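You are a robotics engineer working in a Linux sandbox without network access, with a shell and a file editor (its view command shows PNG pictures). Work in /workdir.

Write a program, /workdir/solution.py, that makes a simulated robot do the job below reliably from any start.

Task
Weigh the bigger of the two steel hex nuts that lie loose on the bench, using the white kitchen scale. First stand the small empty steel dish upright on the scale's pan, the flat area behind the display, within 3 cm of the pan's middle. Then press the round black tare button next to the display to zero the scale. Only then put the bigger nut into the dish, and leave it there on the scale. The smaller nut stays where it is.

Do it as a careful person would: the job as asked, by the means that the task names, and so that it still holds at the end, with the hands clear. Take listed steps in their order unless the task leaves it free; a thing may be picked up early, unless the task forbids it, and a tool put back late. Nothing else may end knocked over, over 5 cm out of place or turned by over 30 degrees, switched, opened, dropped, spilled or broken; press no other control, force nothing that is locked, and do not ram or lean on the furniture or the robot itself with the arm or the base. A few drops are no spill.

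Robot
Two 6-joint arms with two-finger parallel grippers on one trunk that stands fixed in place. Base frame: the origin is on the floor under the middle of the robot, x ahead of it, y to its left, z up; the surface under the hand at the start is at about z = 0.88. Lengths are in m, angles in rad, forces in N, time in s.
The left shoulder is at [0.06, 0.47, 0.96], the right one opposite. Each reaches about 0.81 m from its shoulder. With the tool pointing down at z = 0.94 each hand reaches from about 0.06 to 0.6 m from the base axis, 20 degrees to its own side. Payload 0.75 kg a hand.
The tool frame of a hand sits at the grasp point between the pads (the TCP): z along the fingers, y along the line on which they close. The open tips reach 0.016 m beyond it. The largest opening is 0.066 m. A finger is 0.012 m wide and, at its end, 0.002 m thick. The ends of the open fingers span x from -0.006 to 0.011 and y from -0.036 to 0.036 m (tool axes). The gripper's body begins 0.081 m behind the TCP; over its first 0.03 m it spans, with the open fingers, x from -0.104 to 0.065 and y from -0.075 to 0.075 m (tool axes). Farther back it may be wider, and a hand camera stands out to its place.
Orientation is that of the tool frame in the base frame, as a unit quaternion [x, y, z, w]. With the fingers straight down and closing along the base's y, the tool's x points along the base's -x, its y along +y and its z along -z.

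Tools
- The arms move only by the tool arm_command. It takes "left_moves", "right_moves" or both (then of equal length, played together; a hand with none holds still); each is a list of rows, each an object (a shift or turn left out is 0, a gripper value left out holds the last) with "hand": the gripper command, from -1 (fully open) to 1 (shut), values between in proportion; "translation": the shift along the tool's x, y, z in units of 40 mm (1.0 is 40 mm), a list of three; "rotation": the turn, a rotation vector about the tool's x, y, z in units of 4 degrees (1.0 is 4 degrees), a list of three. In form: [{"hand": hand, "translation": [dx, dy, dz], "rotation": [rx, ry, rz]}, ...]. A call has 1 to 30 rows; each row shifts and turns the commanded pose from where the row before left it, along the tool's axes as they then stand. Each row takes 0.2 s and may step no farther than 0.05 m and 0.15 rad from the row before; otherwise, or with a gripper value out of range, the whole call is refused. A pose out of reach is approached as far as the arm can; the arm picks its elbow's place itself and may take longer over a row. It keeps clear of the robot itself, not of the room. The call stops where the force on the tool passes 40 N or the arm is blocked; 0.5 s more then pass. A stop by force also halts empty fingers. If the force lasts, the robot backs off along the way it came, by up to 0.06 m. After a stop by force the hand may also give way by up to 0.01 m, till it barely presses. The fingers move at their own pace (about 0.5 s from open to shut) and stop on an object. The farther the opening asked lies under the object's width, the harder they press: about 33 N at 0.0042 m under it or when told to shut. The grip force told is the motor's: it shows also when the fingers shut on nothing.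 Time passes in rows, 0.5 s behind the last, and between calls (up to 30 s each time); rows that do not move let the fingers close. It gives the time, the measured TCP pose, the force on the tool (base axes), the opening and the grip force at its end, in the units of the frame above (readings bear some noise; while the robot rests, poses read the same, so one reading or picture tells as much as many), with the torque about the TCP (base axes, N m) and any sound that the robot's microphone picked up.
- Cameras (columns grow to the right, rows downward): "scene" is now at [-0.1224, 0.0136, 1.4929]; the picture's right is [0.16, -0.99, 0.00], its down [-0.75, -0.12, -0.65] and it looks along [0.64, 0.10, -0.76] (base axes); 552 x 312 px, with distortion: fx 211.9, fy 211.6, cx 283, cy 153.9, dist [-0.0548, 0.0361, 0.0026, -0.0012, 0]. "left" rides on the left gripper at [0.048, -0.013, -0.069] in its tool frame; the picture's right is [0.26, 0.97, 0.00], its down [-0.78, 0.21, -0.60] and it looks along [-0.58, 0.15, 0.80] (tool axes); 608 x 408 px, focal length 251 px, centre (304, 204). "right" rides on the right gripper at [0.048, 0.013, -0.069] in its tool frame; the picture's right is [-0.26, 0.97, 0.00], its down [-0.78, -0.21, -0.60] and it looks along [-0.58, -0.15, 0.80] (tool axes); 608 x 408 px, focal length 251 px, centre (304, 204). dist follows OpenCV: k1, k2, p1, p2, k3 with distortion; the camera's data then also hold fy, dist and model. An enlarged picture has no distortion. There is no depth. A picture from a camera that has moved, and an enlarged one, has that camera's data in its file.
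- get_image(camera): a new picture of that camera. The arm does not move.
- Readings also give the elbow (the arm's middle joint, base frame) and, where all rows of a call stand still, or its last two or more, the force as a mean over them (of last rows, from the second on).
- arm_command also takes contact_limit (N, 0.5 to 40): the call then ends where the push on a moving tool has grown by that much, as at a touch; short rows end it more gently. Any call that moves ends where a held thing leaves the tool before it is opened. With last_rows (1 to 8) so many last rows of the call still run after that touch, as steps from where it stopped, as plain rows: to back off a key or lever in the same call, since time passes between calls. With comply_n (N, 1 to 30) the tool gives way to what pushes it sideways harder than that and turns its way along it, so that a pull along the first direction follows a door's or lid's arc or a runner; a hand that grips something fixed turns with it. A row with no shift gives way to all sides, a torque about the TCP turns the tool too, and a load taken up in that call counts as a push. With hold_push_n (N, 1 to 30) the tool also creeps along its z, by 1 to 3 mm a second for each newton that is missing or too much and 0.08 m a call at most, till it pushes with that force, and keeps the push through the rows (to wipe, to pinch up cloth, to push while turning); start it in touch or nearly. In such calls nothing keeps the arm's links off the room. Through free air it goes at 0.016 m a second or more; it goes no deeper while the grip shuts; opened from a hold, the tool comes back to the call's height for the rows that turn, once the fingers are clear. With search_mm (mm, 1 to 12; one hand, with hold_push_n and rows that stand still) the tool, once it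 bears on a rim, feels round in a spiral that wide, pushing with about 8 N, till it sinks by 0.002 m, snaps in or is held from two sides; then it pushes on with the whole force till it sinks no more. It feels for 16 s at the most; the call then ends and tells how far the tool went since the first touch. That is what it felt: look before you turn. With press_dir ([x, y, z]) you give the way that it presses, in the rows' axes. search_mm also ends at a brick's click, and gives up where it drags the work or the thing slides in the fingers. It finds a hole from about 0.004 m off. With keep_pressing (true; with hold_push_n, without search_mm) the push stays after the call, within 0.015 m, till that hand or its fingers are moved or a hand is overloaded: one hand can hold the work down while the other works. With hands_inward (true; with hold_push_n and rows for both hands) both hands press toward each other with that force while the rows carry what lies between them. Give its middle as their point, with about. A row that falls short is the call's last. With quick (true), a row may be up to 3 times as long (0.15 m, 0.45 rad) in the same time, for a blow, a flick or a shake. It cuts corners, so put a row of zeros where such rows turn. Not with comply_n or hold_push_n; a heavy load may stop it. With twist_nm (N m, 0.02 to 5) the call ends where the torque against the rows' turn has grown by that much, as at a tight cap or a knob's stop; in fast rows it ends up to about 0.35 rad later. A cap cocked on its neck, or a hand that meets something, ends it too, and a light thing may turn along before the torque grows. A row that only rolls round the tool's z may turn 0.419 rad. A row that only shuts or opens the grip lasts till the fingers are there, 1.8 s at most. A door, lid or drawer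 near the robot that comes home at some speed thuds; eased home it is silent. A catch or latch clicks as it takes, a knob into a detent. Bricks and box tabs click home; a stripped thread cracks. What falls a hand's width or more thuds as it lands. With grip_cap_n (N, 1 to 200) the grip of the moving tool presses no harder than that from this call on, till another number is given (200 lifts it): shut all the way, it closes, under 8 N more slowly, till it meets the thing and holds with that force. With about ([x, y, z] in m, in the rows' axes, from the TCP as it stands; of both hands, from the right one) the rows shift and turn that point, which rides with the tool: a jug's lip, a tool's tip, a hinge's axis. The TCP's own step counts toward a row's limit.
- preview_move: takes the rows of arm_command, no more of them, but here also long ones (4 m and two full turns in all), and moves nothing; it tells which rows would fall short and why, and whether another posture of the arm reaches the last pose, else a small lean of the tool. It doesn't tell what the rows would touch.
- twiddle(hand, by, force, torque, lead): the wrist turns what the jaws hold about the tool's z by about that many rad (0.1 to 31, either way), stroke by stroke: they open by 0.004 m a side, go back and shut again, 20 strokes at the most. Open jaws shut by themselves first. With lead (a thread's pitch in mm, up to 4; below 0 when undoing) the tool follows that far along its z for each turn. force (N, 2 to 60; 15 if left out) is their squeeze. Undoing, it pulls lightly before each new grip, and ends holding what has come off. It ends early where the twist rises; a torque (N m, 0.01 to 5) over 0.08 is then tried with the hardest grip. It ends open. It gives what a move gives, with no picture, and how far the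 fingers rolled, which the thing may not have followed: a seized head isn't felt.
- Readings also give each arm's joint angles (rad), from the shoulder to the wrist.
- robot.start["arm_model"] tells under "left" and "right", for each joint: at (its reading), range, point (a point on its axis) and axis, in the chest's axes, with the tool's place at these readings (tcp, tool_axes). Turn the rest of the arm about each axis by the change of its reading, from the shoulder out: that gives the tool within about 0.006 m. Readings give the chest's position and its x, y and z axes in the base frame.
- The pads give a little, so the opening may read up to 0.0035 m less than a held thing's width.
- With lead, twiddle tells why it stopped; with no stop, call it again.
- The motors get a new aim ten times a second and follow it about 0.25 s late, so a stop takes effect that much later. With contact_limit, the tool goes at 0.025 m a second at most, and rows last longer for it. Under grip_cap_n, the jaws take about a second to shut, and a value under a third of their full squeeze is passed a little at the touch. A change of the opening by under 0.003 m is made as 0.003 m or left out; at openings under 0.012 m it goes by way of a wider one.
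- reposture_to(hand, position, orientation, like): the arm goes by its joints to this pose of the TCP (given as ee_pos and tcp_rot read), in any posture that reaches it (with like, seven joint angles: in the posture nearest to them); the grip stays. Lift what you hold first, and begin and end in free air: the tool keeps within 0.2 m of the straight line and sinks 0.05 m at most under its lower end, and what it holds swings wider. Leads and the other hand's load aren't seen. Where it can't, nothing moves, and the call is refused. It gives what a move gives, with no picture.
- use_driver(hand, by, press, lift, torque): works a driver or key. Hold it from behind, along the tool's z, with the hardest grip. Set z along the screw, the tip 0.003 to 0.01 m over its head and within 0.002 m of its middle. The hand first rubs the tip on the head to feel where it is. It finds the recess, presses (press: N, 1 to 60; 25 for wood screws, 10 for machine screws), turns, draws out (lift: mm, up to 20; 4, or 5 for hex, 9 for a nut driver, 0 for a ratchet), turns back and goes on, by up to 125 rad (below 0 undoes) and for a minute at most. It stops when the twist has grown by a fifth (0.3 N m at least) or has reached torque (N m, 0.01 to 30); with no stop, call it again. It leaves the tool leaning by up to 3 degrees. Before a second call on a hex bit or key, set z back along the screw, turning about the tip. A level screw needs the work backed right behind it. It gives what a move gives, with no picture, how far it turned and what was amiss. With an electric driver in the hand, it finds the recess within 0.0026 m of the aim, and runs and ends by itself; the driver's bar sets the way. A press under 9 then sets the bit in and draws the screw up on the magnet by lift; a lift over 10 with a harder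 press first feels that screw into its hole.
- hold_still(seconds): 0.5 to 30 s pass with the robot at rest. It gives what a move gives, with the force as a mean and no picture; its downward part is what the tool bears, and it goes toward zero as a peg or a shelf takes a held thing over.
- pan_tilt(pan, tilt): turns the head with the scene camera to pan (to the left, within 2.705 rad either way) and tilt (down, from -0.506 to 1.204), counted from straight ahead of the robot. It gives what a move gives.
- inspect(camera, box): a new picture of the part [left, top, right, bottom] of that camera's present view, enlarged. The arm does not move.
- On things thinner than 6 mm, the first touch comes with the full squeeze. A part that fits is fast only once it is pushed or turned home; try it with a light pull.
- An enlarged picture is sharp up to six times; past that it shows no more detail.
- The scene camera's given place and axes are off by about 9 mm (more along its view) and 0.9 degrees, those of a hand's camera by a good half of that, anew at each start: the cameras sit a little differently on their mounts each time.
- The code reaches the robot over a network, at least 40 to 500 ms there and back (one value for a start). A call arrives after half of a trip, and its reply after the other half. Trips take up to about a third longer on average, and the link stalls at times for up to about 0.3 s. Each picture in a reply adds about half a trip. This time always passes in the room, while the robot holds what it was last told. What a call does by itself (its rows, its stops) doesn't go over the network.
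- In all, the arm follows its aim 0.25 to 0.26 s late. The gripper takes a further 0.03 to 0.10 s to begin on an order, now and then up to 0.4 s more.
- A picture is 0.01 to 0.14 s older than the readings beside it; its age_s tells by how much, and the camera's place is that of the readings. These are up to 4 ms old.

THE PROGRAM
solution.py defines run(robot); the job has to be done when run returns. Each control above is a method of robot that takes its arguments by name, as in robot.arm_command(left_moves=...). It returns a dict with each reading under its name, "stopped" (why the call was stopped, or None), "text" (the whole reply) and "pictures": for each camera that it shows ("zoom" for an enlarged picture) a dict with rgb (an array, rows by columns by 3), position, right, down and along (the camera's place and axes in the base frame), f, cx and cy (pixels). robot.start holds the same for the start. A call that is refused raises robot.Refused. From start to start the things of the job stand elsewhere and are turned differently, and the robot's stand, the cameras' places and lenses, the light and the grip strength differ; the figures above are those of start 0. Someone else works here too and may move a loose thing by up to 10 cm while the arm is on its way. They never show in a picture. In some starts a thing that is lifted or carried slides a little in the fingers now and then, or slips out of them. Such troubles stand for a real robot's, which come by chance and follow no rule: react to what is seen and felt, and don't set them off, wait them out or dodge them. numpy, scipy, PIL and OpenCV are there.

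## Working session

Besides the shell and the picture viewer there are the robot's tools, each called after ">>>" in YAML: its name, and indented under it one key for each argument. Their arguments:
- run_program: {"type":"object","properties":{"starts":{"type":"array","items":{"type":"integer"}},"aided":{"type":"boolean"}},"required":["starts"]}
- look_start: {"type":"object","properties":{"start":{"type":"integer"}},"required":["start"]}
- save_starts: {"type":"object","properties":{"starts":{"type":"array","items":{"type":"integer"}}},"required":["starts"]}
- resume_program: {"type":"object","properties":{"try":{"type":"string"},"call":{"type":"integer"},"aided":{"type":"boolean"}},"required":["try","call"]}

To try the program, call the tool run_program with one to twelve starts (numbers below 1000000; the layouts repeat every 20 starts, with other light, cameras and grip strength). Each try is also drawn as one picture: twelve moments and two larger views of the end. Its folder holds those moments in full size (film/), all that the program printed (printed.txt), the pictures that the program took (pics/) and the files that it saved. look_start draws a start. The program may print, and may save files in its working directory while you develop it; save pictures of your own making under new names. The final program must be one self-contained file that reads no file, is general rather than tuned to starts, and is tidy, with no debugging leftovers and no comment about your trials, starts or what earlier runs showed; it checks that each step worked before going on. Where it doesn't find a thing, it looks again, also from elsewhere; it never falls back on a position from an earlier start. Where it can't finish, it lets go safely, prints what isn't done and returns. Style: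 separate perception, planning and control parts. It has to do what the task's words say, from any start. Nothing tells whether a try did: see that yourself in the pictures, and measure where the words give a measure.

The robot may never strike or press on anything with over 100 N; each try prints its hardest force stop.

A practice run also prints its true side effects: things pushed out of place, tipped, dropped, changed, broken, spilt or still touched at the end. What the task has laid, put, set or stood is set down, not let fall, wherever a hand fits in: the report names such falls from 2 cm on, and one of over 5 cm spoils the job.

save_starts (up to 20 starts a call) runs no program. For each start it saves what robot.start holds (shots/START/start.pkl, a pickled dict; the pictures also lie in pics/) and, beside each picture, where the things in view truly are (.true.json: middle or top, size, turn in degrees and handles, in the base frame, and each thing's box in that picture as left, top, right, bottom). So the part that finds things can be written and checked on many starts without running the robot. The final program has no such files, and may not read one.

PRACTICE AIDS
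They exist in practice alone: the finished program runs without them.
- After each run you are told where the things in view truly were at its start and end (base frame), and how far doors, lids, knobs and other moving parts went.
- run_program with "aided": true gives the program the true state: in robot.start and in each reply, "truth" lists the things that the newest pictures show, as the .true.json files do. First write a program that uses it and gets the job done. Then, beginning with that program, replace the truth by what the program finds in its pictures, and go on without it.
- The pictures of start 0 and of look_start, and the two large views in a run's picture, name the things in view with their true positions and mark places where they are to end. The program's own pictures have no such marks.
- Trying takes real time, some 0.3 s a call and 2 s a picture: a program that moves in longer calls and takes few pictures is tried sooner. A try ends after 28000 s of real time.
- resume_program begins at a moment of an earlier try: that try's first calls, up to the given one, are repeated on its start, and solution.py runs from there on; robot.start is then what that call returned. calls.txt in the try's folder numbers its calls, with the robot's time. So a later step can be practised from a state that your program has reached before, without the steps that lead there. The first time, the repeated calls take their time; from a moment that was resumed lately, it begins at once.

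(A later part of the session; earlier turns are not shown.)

```bash
cd /workdir && sed -n 900,1492p solution.py
```

```text
def nut_holds(tip_height, offsets):
    """The fingertips are this far over the nut's underside, and this far off its middle."""
    return [(tool, cost + (offset / 0.003) ** 2) for offset in offsets for tool, cost in holds_at(
        TIP_CORNER, [offset - TIP_WIDTH / 2, 0, tip_height - BIG_NUT.height], lead=0.005)]


def ways_to_take(nut):
    """The holds for the bigger nut, and the poses of a flat nut that they refer to."""
    if lean_of(nut) < UPRIGHT:
        return nut_holds(0.0025, [0]), spun(nut, 6)
    hull, axis = BIG_NUT.hull(nut), nut.R[:, 2]
    stance = upright(np.r_[hull.mean(0)[:2], hull[:, 2].min() + BIG_NUT.height],
                     math.atan2(axis[1], axis[0]))
    return nut_holds(0.009, [-0.004, 0, 0.004]), spun(stance, 2)


def hand_surface(opening):
    """Points on the wedge-shaped fingers, the camera and the gripper's body, in the tool frame."""
    fingers = [[x, side * (opening / 2 + thick), TIP_Z - up]
               for side in (-1, 1) for up in np.linspace(0, 0.06, 9)
               for x in np.linspace(TIP_X - 0.36 * up, TIP_X + TIP_WIDTH + 0.3 * up, 3)
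               for thick in (0, min(0.002 + 0.45 * up, 0.025))]
    camera = [[x, y, -0.054] for x in (0.035, 0.062) for y in (-0.025, 0, 0.025)]
    body = [[x, y, -0.081] for x in (-0.104, 0, 0.065) for y in (-0.075, 0, 0.075)]
    return np.array(fingers + camera + body)


@dataclass
class Obstacle:
    """A block with round corners under the pose of its top."""
    top: Pose
    half: np.ndarray
    radius: float

    def distance(self, points):
        local = self.top.inverse() @ points
        beside = np.linalg.norm(np.maximum(np.abs(local[:, :2]) - self.half, 0), axis=1)
        return np.maximum(beside - self.radius, local[:, 2]).min()


def obstacles(layout, but):
    """What the hand must keep off while it takes the shape but."""
    things = ((DISH, layout.dish), (BIG_NUT, layout.nut), (SMALL_NUT, layout.small_nut))
    blocks = [Obstacle(pose, np.zeros(2), shape.radius) for shape, pose in things
              if pose and shape is not but]
    target = layout.dish if but is DISH else layout.nut
    if off_scale(target.p, layout.scale) > -0.005:
        blocks.append(Obstacle(layout.scale.lifted(BUTTON[2]), SCALE_HALF, 0.0))
    return blocks


def spun(pose, count):
    return [pose @ upright([0, 0, 0], yaw) for yaw in np.arange(count) * 2 * math.pi / count]


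@dataclass
class Plan:
    """The tool's pose in the thing's frame, and that frame where it is taken and put down."""
    cost: float
    grip: Pose
    source: Pose
    goal: Pose


def repetition(tool, tried):
    """The cost of a pose for being like those that were tried before."""
    changes = [tool.change_to(other) / np.repeat([0.02, 18 * DEG], 3) for other in tried]
    return sum(2 * math.exp(-change @ change) for change in changes)


def plan_transfer(effort, holds, sources, goals, opening, blocks, tried):
    """The easiest way for this arm to take a thing in one of sources and put it in one of goals."""
    surface = hand_surface(opening)

    def crowding(tool):
        gap = min((block.distance(tool @ surface) for block in blocks), default=math.inf)
        return (max(0.014 - gap, 0) / 0.003) ** 2

    turns = wrapped(np.subtract.outer(list(map(yaw_of, sources)), list(map(yaw_of, goals))))
    turning = np.where(np.abs(turns) < 130 * DEG, (turns / (90 * DEG)) ** 2, math.inf)
    plans = []
    for grip, cost in holds:
        take = [effort(tool) + crowding(tool) + repetition(tool, tried)
                for tool in (pose @ grip for pose in sources)]
        put = [effort(pose @ grip) for pose in goals]
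        costs = cost + np.add.outer(take, put) + turning
        source, goal = np.unravel_index(np.argmin(costs), costs.shape)
        plans.append(Plan(costs[source, goal], grip, sources[source], goals[goal]))
    return min(plans, key=lambda plan: plan.cost)


def detour(start, end, thing, gap=0.045):
    """The poses, none or one, by which the level way from start to end keeps a gap from thing."""
    if not thing:
        return []
    way, to_thing = ((pose.p - start.p) * [1, 1, 0] for pose in (end, thing))
    share = to_thing @ way / max(way @ way, 1e-9)
    aside = share * way - to_thing
    if not 0 < share < 1 or np.linalg.norm(aside) > gap:
        return []
    across = unit(np.cross(way, UP))
    return [start.shifted(to_thing + math.copysign(1.2 * gap, aside @ across) * across)]


# ===================================================================================== control

class Link:
    """The robot's controls, and its latest readings."""

    def __init__(self, robot):
        self.robot = robot
        self.readings = dict(robot.start)

    def call(self, control, **arguments):
        try:
            reply = getattr(self.robot, control)(**arguments)
        except self.robot.Refused as refusal:
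            raise Trouble(f"the robot refused {control}: {refusal}") from refusal
        self.readings.update(reply)
        return reply

    def picture(self, camera, box=None):
        if box is None:
            return self.call("get_image", camera=camera)["pictures"][camera]
        box = [int(round(edge)) for edge in box]
        return self.call("inspect", camera=camera, box=box)["pictures"]["zoom"]


class Arm:
    """One arm, moved in the bench's true frame, with its joints' friction made up for."""
    # How far each joint trails its command by friction, and how that and its sag under the
    # arm's weight grow for each metre that the wrist is out from the shoulder.
    FRICTION = np.array([0.14, 0.42, 0.48, 0.15, 0.27, 0.13]) * DEG
    FRICTION_GROWTH = np.array([0, 1.4, 0, 0, 0, 0]) * DEG
    SAG_GROWTH = np.array([0, -2.9, 1.0, 0, 0, 0]) * DEG
    ROW_SHIFT, ROW_TURN, MOST_ROWS = 0.04, 4 * DEG, 30

    def __init__(self, link, side):
        self.link, self.side = link, side
        self.chain = Chain(link.readings["arm_model"][side], link.readings["chest position"])
        self.error = np.zeros(6)
        self.commanded = self.read_pose
        self.slack = np.zeros(6)

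    def reading(self, name):
        return self.link.readings[f"{self.side}_{name}"]

    @property
    def read_pose(self):
        return Pose(np.array(self.reading("ee_pos"), float),
                    Rotation.from_quat(self.reading("tcp_rot")).as_matrix())

    @property
    def pose(self):
        return self.read_pose.nudged(self.error)

    @property
    def joints(self):
        return np.array(self.reading("joint angles"))[self.chain.used]

    @property
    def opening(self):
        return self.reading("width")

    def correct(self, true_pose):
        self.error = self.read_pose.change_to(true_pose)

    def as_read(self, true_pose):
        return true_pose.nudged(-self.error)

    def _lead(self, pose, slack):
        """How far the joints' commands must be ahead; slack tells which way each last went."""
        out = self.chain.outreach(pose)
        return out * self.SAG_GROWTH + slack * (self.FRICTION + out * self.FRICTION_GROWTH)

    def _commands(self, targets, step):
        """Commanded poses, a row apart, that take the arm straight from target to target."""
        here = self.read_pose
        joints = self.chain.solve(here, self.joints)
        lag = self.chain.solve(self.commanded, joints) - joints - self._lead(here, self.slack)
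        slack, commands = self.slack, []
        for target in map(self.as_read, targets):
            change = here.change_to(target)
            count = math.ceil(max(np.linalg.norm(change[:3]) / step,
                                  np.linalg.norm(change[3:]) / (3.3 * step), 1))
            for share in np.arange(1, count + 1) / count:
                pose = here.nudged(change * share)
                following = self.chain.solve(pose, joints)
                slack = np.clip(slack + (following - joints) / (0.08 * DEG), -1, 1)
                joints = following
                command, _ = self.chain.forward(joints + lag + self._lead(pose, slack))
                commands.append((command, slack))
            here = target
        return commands

    def _play(self, commands, opening=None, **options):
        """Sends commanded poses as rows; returns why the robot stopped, or None."""
        for first in range(0, len(commands), self.MOST_ROWS):
            rows = []
            for pose, self.slack in commands[first:first + self.MOST_ROWS]:
                step, self.commanded = self.commanded.inverse() @ pose, pose
                shift, spin = step.p / self.ROW_SHIFT, rotation_vector(step.R) / self.ROW_TURN
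                rows.append({"translation": shift.round(5).tolist(),
                             "rotation": spin.round(5).tolist()})
            if opening is not None:
                rows[0]["hand"] = float(np.clip(1 - 2 * opening / MAX_OPENING, -1, 1))
            reply = self.link.call("arm_command", **{f"{self.side}_moves": rows}, **options)
            fell_short = [key for key in reply if "out of reach" in key]
            stopped = reply["stopped"] or next(iter(fell_short), None)
            if stopped or options:
                self.commanded = self.read_pose
                return stopped
        return None

    def effort(self, pose):
        return self.chain.effort(self.as_read(pose))

    def within_reach(self, pose):
        return self.chain.within_reach(self.as_read(pose)).nudged(self.error)

    def move(self, *targets, step=0.022, opening=None):
        commands = self._commands(targets, step)
        stopped = self._play(commands + commands[-1:], opening)
        if stopped:
            raise Trouble(f"the {self.side} arm was stopped ({stopped})")

    def settle(self, *targets):
        """Moves slowly, and corrects what the move left over."""
        self.move(*targets, step=0.008)
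        for _ in range(2):
            if np.linalg.norm(self.pose.p - targets[-1].p) > 0.0015:
                self.move(targets[-1])

    def grip(self, opening):
        self._play([(self.commanded, self.slack)] * 2, opening)

    def push_down(self, force):
        """Creeps straight down till it presses with that force."""
        stopped = self._play([(self.commanded, self.slack)] * 8, hold_push_n=force,
                             press_dir=(-UP @ self.commanded.R).round(4).tolist())
        if stopped:
            print(f"The {self.side} hand stopped pressing ({stopped}).")


class Hand(Arm):
    """An arm with its camera, which tells where the hand truly is."""
    HOME = np.array([0.33, 0.34, BENCH_Z + 0.27])

    def __init__(self, link, side):
        super().__init__(link, side)
        self.home = Pose(self.HOME * [1, 1 if side == "left" else -1, 1], tool_axes())
        self.mount = self._calibrated(link.readings["pictures"][side])
        self.fixed_at, self.doubt = self.read_pose, variances([0.016] * 3 + [4 * DEG] * 3)
        self.sees_scale = False
        self.taken_at = None

    def _calibrated(self, picture):
        view = View.of(picture)
        on_tool = replace(view, pose=self.read_pose.inverse() @ view.pose)
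        return calibrate_on_fingers(on_tool, self.opening)

    def _doubt(self):
        """The covariance of the believed pose, which grows with the way from the last fix."""
        change = self.fixed_at.change_to(self.read_pose)
        way = min(np.linalg.norm(change[:3]) / 0.5 + np.linalg.norm(change[3:]) / 2, 1.0)
        return self.doubt + variances(np.repeat([0.001 + 0.006 * way, (0.3 + 1.4 * way) * DEG], 3))

    def look(self, bench, scale, *hidden):
        """The hand's view; the bench's marks and the scale in it correct the believed pose.

        Each of hidden holds points on a thing that is in the way.
        """
        picture = self.link.picture(self.side)
        self.mount = self.mount or self._calibrated(picture)
        if not self.mount:
            raise Trouble(f"the {self.side} camera does not show the fingertips")
        view = View.of(picture).without_dark()
        view = replace(view, pose=self.pose @ self.mount, doubt=self._doubt())
        free = view.without(*hidden)
        on_bench = bench.locate(free)
        on_both = locate_on_scale(on_bench or free, scale)
        self.sees_scale = bool(on_both)
        fixed = on_both or on_bench
        if fixed:
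            self.correct(fixed.pose @ self.mount.inverse())
            self.fixed_at, self.doubt = self.read_pose, fixed.doubt
        return replace(view, pose=self.pose @ self.mount)

    def take(self):
        self.grip(0.0)
        self.taken_at = self.pose

    def carry(self, grip, *places):
        """Takes the held thing in straight lines through these poses of it."""
        here, targets = self.pose @ grip.inverse(), []
        for place in places:
            change = here.change_to(place)
            count = math.ceil(np.linalg.norm(change[3:]) / (20 * DEG))
            targets += [here.nudged(change * k / count) @ grip for k in range(1, count)]
            targets.append(place @ grip)
            here = place
        self.move(*targets, step=0.015)

    def set_down(self):
        """Lowers the held thing the last millimetres till it rests, and lets go."""
        self.push_down(2.5)
        self.grip(self.opening + (0.008 if self.opening > 0.015 else 0.018))
        self.taken_at = None

    def withdraw(self):
        """Puts back what the hand still holds; then rises and goes home."""
        if self.taken_at and self.opening > EMPTY:
            raised = self.within_reach(self.pose.lifted(0.012))
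            above = self.within_reach(self.taken_at.lifted(raised.p[2] - self.taken_at.p[2]))
            self.move(raised, above, self.taken_at.lifted(0.003), step=0.01)
            self.set_down()
        self.taken_at = None
        if self.pose.p[2] < BENCH_Z + 0.1:
            self.move(*(self.within_reach(self.pose.lifted(rise)) for rise in (0.05, 0.09)),
                      step=0.012)
        if np.linalg.norm(self.pose.p - self.home.p) > 0.03:
            self.move(self.home, step=0.03, opening=MAX_OPENING)


class Head:
    """The scene camera, which looks at parts of the bench in enlarged pictures."""
    TILT = 0.9

    def __init__(self, link):
        self.link = link
        self.mount = pose_of(np.zeros(6))
        self.pan = self.whole = None

    def aim(self, pan):
        if pan != self.pan:
            self.link.call("pan_tilt", pan=pan, tilt=self.TILT)
            self.pan, self.whole = pan, View.of(self.link.picture("scene"))

    def zoom(self, centre, half):
        corners = Grid.around(centre, half, 1.99 * half).points(centre[2]).reshape(-1, 3)
        pixels = replace(self.whole, pose=self.whole.pose @ self.mount).project(corners)
        size = np.array(self.whole.rgb.shape[1::-1])
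        box = np.r_[np.clip(pixels.min(0), 0, size - 20), np.clip(pixels.max(0), 20, size)]
        view = View.of(self.link.picture("scene", box))
        return replace(view, pose=view.pose @ self.mount)


# ===================================================================================== the job

class Watch:
    """Finds the things: with the head first and, where that fails, with the hands from above."""
    AREA = Grid.around([0.39, 0.0], [0.24, 0.55], 0.001)
    TILES = [np.array([0.39, y, BENCH_Z]) for y in (0.03, 0.35, -0.32)]
    SCALE_VIEW = SCALE_HALF[0] + 0.025
    MOUNT_DOUBT = np.array([0.005, 0.005, 0.02] + [0.6 * DEG] * 3)

    def __init__(self, head, hands):
        self.head, self.hands = head, hands
        self.bench = None
        self.scale = None
        self.views_before = []

    def _tiles(self):
        return [self.head.zoom(centre, 0.22) for centre in self.TILES]

    def _sight_scale(self):
        """Finds the scale; returns a close view of it and views of the whole bench."""
        for pan in (0.0, 0.35, -0.35):
            self.head.aim(pan)
            tiles = self._tiles()
            for rough in filter(None, (find_scale(tiles, self.AREA), self.scale)):
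                view = self.head.zoom(rough.p, self.SCALE_VIEW)
                fitted = fit_scale(view, rough, self.MOUNT_DOUBT * (1e-3 if self.bench else 1))
                if fitted:
                    self.scale, offset = fitted
                    self.head.mount = self.head.mount @ offset
                    return [replace(view, pose=view.pose @ offset) for view in [view] + tiles]
        raise Trouble("the scale is not to be seen")

    def _confirmed(self, shape, views, closer):
        for rough in likely_places(views, self.AREA, shape, self.scale):
            pose = refine(closer(rough.p), shape, rough, 0.001)
            if pose:
                return pose
        return None

    def _tipped_nut(self, views):
        """A nut that slipped may not lie flat; it is where the bench has changed since it did."""
        for spot in changed_places(self.views_before or views, views, self.AREA, self.scale):
            pose = find_tipped_nut(self._closer(spot), spot, self.scale)
            if pose:
                return pose
        return None

    def _search_from_above(self, shape):
        for hand in self.hands:
            spots = [self.scale @ PAN + [-0.06, 0, 0]] + [
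                np.array([x, 0.8 * hand.home.p[1], SCALE_Z]) for x in (0.36, 0.2)]
            for spot in spots:
                axes = turn(UP * hand.chain.bearing(spot) / 2) @ tool_axes(8 * DEG)
                hand.move(hand.within_reach(Pose(spot + 0.13 * UP, axes)), step=0.03)
                view = self.look(hand)
                pose = self._confirmed(shape, [view], lambda _: view)
                if pose:
                    hand.withdraw()
                    return pose
            hand.withdraw()
        raise Trouble(f"the {shape.name} is not to be seen")

    def _closer(self, point):
        return self.head.zoom(point, 0.08)

    def check_scale(self, hidden):
        """Makes sure that the scale is still there; hidden are points on a thing in the way."""
        view = self.head.zoom(self.scale.p, self.SCALE_VIEW).without_dark().without(hidden)
        if not locate_on_scale(replace(view, doubt=variances(self.MOUNT_DOUBT / 4)), self.scale):
            raise Trouble("the scale is no longer where it was")

    def look(self, hand, *hidden):
        return hand.look(self.bench, self.scale, *hidden)

    def survey(self):
        views = self._sight_scale()
        first = not self.bench
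        self.bench = BenchMap(views, self.AREA.up_to(self.scale.p[0] + SCALE_HALF[0], 0.0015))
        for hand in self.hands if first else ():
            self.look(hand)
        zero = read_display(views[0], self.scale)
        dish = self._confirmed(DISH, views, self._closer) or self._search_from_above(DISH)
        nut = (self._confirmed(BIG_NUT, views, self._closer)
               or find_near(self._closer(dish.p), NUT_ON_STEEL, dish_floor(dish), 0.02)
               or self._tipped_nut(views)
               or self._search_from_above(BIG_NUT))
        if lean_of(nut) < UPRIGHT:
            self.views_before = views
        others = [pose for pose in likely_places(views, self.AREA, SMALL_NUT, self.scale)
                  if flat_distance(pose.p, nut.p) > BIG_NUT.radius]
        return Layout(self.scale, zero, dish, nut, next(iter(others), None))


class Job:
    MOST_STEPS = 14
    PUSHES = (5, 10, 18, 28)

    def __init__(self, robot):
        link = Link(robot)
        self.hands = [Hand(link, side) for side in ("left", "right")]
        self.watch = Watch(Head(link), self.hands)
        self.tried = []
        self.presses = 0
        self.tared = False
        self.open_steps = ["dish on the pan", "tare", "nut in the dish"]

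    def _plan(self, holds, sources, goals, opening, blocks):
        plans = [plan_transfer(hand.effort, holds, sources, goals, opening, blocks, self.tried)
                 for hand in self.hands]
        plan, hand = min(zip(plans, self.hands), key=lambda pair: pair[0].cost)
        if plan.cost == math.inf:
            raise Trouble("neither arm reaches")
        self.tried.append(plan.source @ plan.grip)
        return plan, hand

    def _take(self, hand, shape, pose, plan, opening, heights, *hidden):
        """Closes in on the thing, looking again at each height, and grips it; returns its frame."""
        tool = plan.source @ plan.grip
        for height in heights:
            hand.move(hand.within_reach(tool.lifted(height)), opening=opening)
            seen = find_near(self.watch.look(hand, shape.hull(pose), *hidden), shape, pose, 0.02)
            if not seen or flat_distance(seen.p, pose.p) > 0.015:
                raise Trouble(f"the {shape.name} is no longer where it was")
            tool, pose = tool.shifted(seen.p - pose.p), seen
        hand.settle(tool.lifted(heights[-1] - 0.008), tool)
        if np.linalg.norm(hand.pose.p - tool.p) > 0.004:
            raise Trouble(f"the fingers did not get round the {shape.name}")
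        hand.take()
        return tool @ plan.grip.inverse()

    def _dish_grip(self, hand, grip):
        """The tool's pose in the dish's frame as the view shows it, for the dish may slide."""
        if hand.opening < EMPTY:
            raise Trouble("the dish is not in the fingers")
        view = self.watch.look(hand, DISH.hull(hand.pose @ grip.inverse()))
        dish = find_held_dish(view, hand.pose, hand.pose @ grip.inverse())
        return dish.inverse() @ hand.pose if dish else grip

    def place_dish(self, layout):
        opening, clearance = 0.028, 0.018
        goals = spun(layout.scale @ upright(PAN + DISH_HEIGHT * UP), 24)
        plan, hand = self._plan(dish_holds(), spun(layout.dish, 24), goals, opening,
                                obstacles(layout, DISH))
        source = self._take(hand, DISH, layout.dish, plan, opening, (0.09, 0.035))
        above = plan.goal.lifted(clearance)
        hand.carry(plan.grip, source.lifted(above.p[2] - source.p[2]))
        grip = self._dish_grip(hand, plan.grip)
        hand.carry(grip, above)
        grip = self._dish_grip(hand, grip)
        self.watch.check_scale(DISH.hull(hand.pose @ grip.inverse()))
        hand.carry(grip, plan.goal.lifted(0.003))
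        hand.set_down()

    def press_tare(self, layout):
        places = spun(layout.scale @ upright(BUTTON), 24)
        plan, hand = self._plan(button_holds(), places, places, 0.0,
                                [Obstacle(layout.dish, np.zeros(2), DISH_RADIUS)])
        tool = plan.source @ plan.grip
        for height, opening in ((0.08, MAX_OPENING), (0.025, 0.0)):
            hand.move(hand.within_reach(tool.lifted(height)), opening=opening)
            self.watch.look(hand, DISH.hull(layout.dish))
            if not hand.sees_scale:
                raise Trouble("the scale is no longer where it was")
        hand.settle(tool.lifted(0.015), tool.lifted(0.004))
        hand.push_down(self.PUSHES[min(self.presses, len(self.PUSHES) - 1)])
        self.presses += 1

    def place_nut(self, layout):
        opening = BIG_WIDTH + 0.016
        floor = dish_floor(layout.dish).p
        plan, hand = self._plan(*ways_to_take(layout.nut), spun(upright(floor), 24), opening,
                                obstacles(layout, BIG_NUT))
        source = self._take(hand, layout.nut_shape, layout.nut, plan, opening, (0.08, 0.025),
                            DISH.hull(layout.dish))
        held = BIG_NUT.hull((plan.source @ plan.grip).inverse() @ layout.nut)
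        self._check_nut(hand)
        low, high = 0.012, DISH_HEIGHT + 0.008
        away = (source.p - floor) * [1, 1, 0]
        gate = plan.goal.shifted(unit(away) * min(np.linalg.norm(away), 0.09))
        lifted = source.lifted(floor[2] + low - source.p[2])
        hand.carry(plan.grip, lifted, *detour(lifted, gate, layout.small_nut), gate.lifted(low))
        self._check_nut(hand)
        self.watch.look(hand, hand.pose @ held, DISH.hull(layout.dish))
        before_rim = gate.shifted(-0.015 * unit(away))
        hand.carry(plan.grip, before_rim.lifted(high), plan.goal.lifted(high))
        self._check_nut(hand)
        view = self.watch.look(hand, hand.pose @ held, DISH.hull(layout.dish))
        rim = find_near(view.without(hand.pose @ held), DISH, layout.dish, 0.02)
        if not rim:
            raise Trouble("the dish is no longer where it was")
        fingers = (plan.goal @ plan.grip).R[:, 2]
        goal = plan.goal.shifted(rim.p - layout.dish.p + 0.02 * fingers * [1, 1, 0])
        hand.carry(plan.grip, goal.lifted(high - 0.004), goal.lifted(0.003))
        hand.set_down()

    @staticmethod
    def _check_nut(hand):
        if not BIG_WIDTH - 0.005 < hand.opening < 2 * BIG_NUT.radius + 0.002:
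            raise Trouble("the nut is not in the fingers")

    def step(self):
        """Looks at the bench and does the first step that is open; True if there is none."""
        layout = self.watch.survey()
        if layout.dish_offset > (0.026 if self.tared else 0.02):
            if off_scale(layout.nut.p, layout.scale) > 0 and not layout.nut_in_dish:
                self.presses, self.tared = 0, False
            self.open_steps = ["dish on the pan", "tare", "nut in the dish"]
            self.place_dish(layout)
            return False
        self.tared = self.tared or bool(self.presses and layout.zero)
        if not self.tared:
            self.open_steps = ["tare", "nut in the dish"]
            self.press_tare(layout)
        elif not layout.nut_in_dish:
            self.open_steps = ["nut in the dish"]
            self.place_nut(layout)
        elif layout.zero:
            raise Trouble("the display shows zero with the nut in the dish")
        else:
            self.open_steps = []
        return not self.open_steps

    def clear_hands(self):
        for hand in self.hands:
            for _ in range(3):
                try:
                    hand.withdraw()
                    break
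                except Trouble as trouble:
                    print(f"While withdrawing: {trouble}.")

    def run(self):
        self.clear_hands()
        for _ in range(self.MOST_STEPS):
            try:
                if self.step():
                    print("Done: the bigger nut lies in the dish on the tared scale.")
                    return
            except (Trouble, np.linalg.LinAlgError, cv2.error) as trouble:
                print(f"Looking again: {trouble}.")
            self.clear_hands()
        print("Not done:", ", ".join(self.open_steps))


def run(robot):
    Job(robot).run()
```

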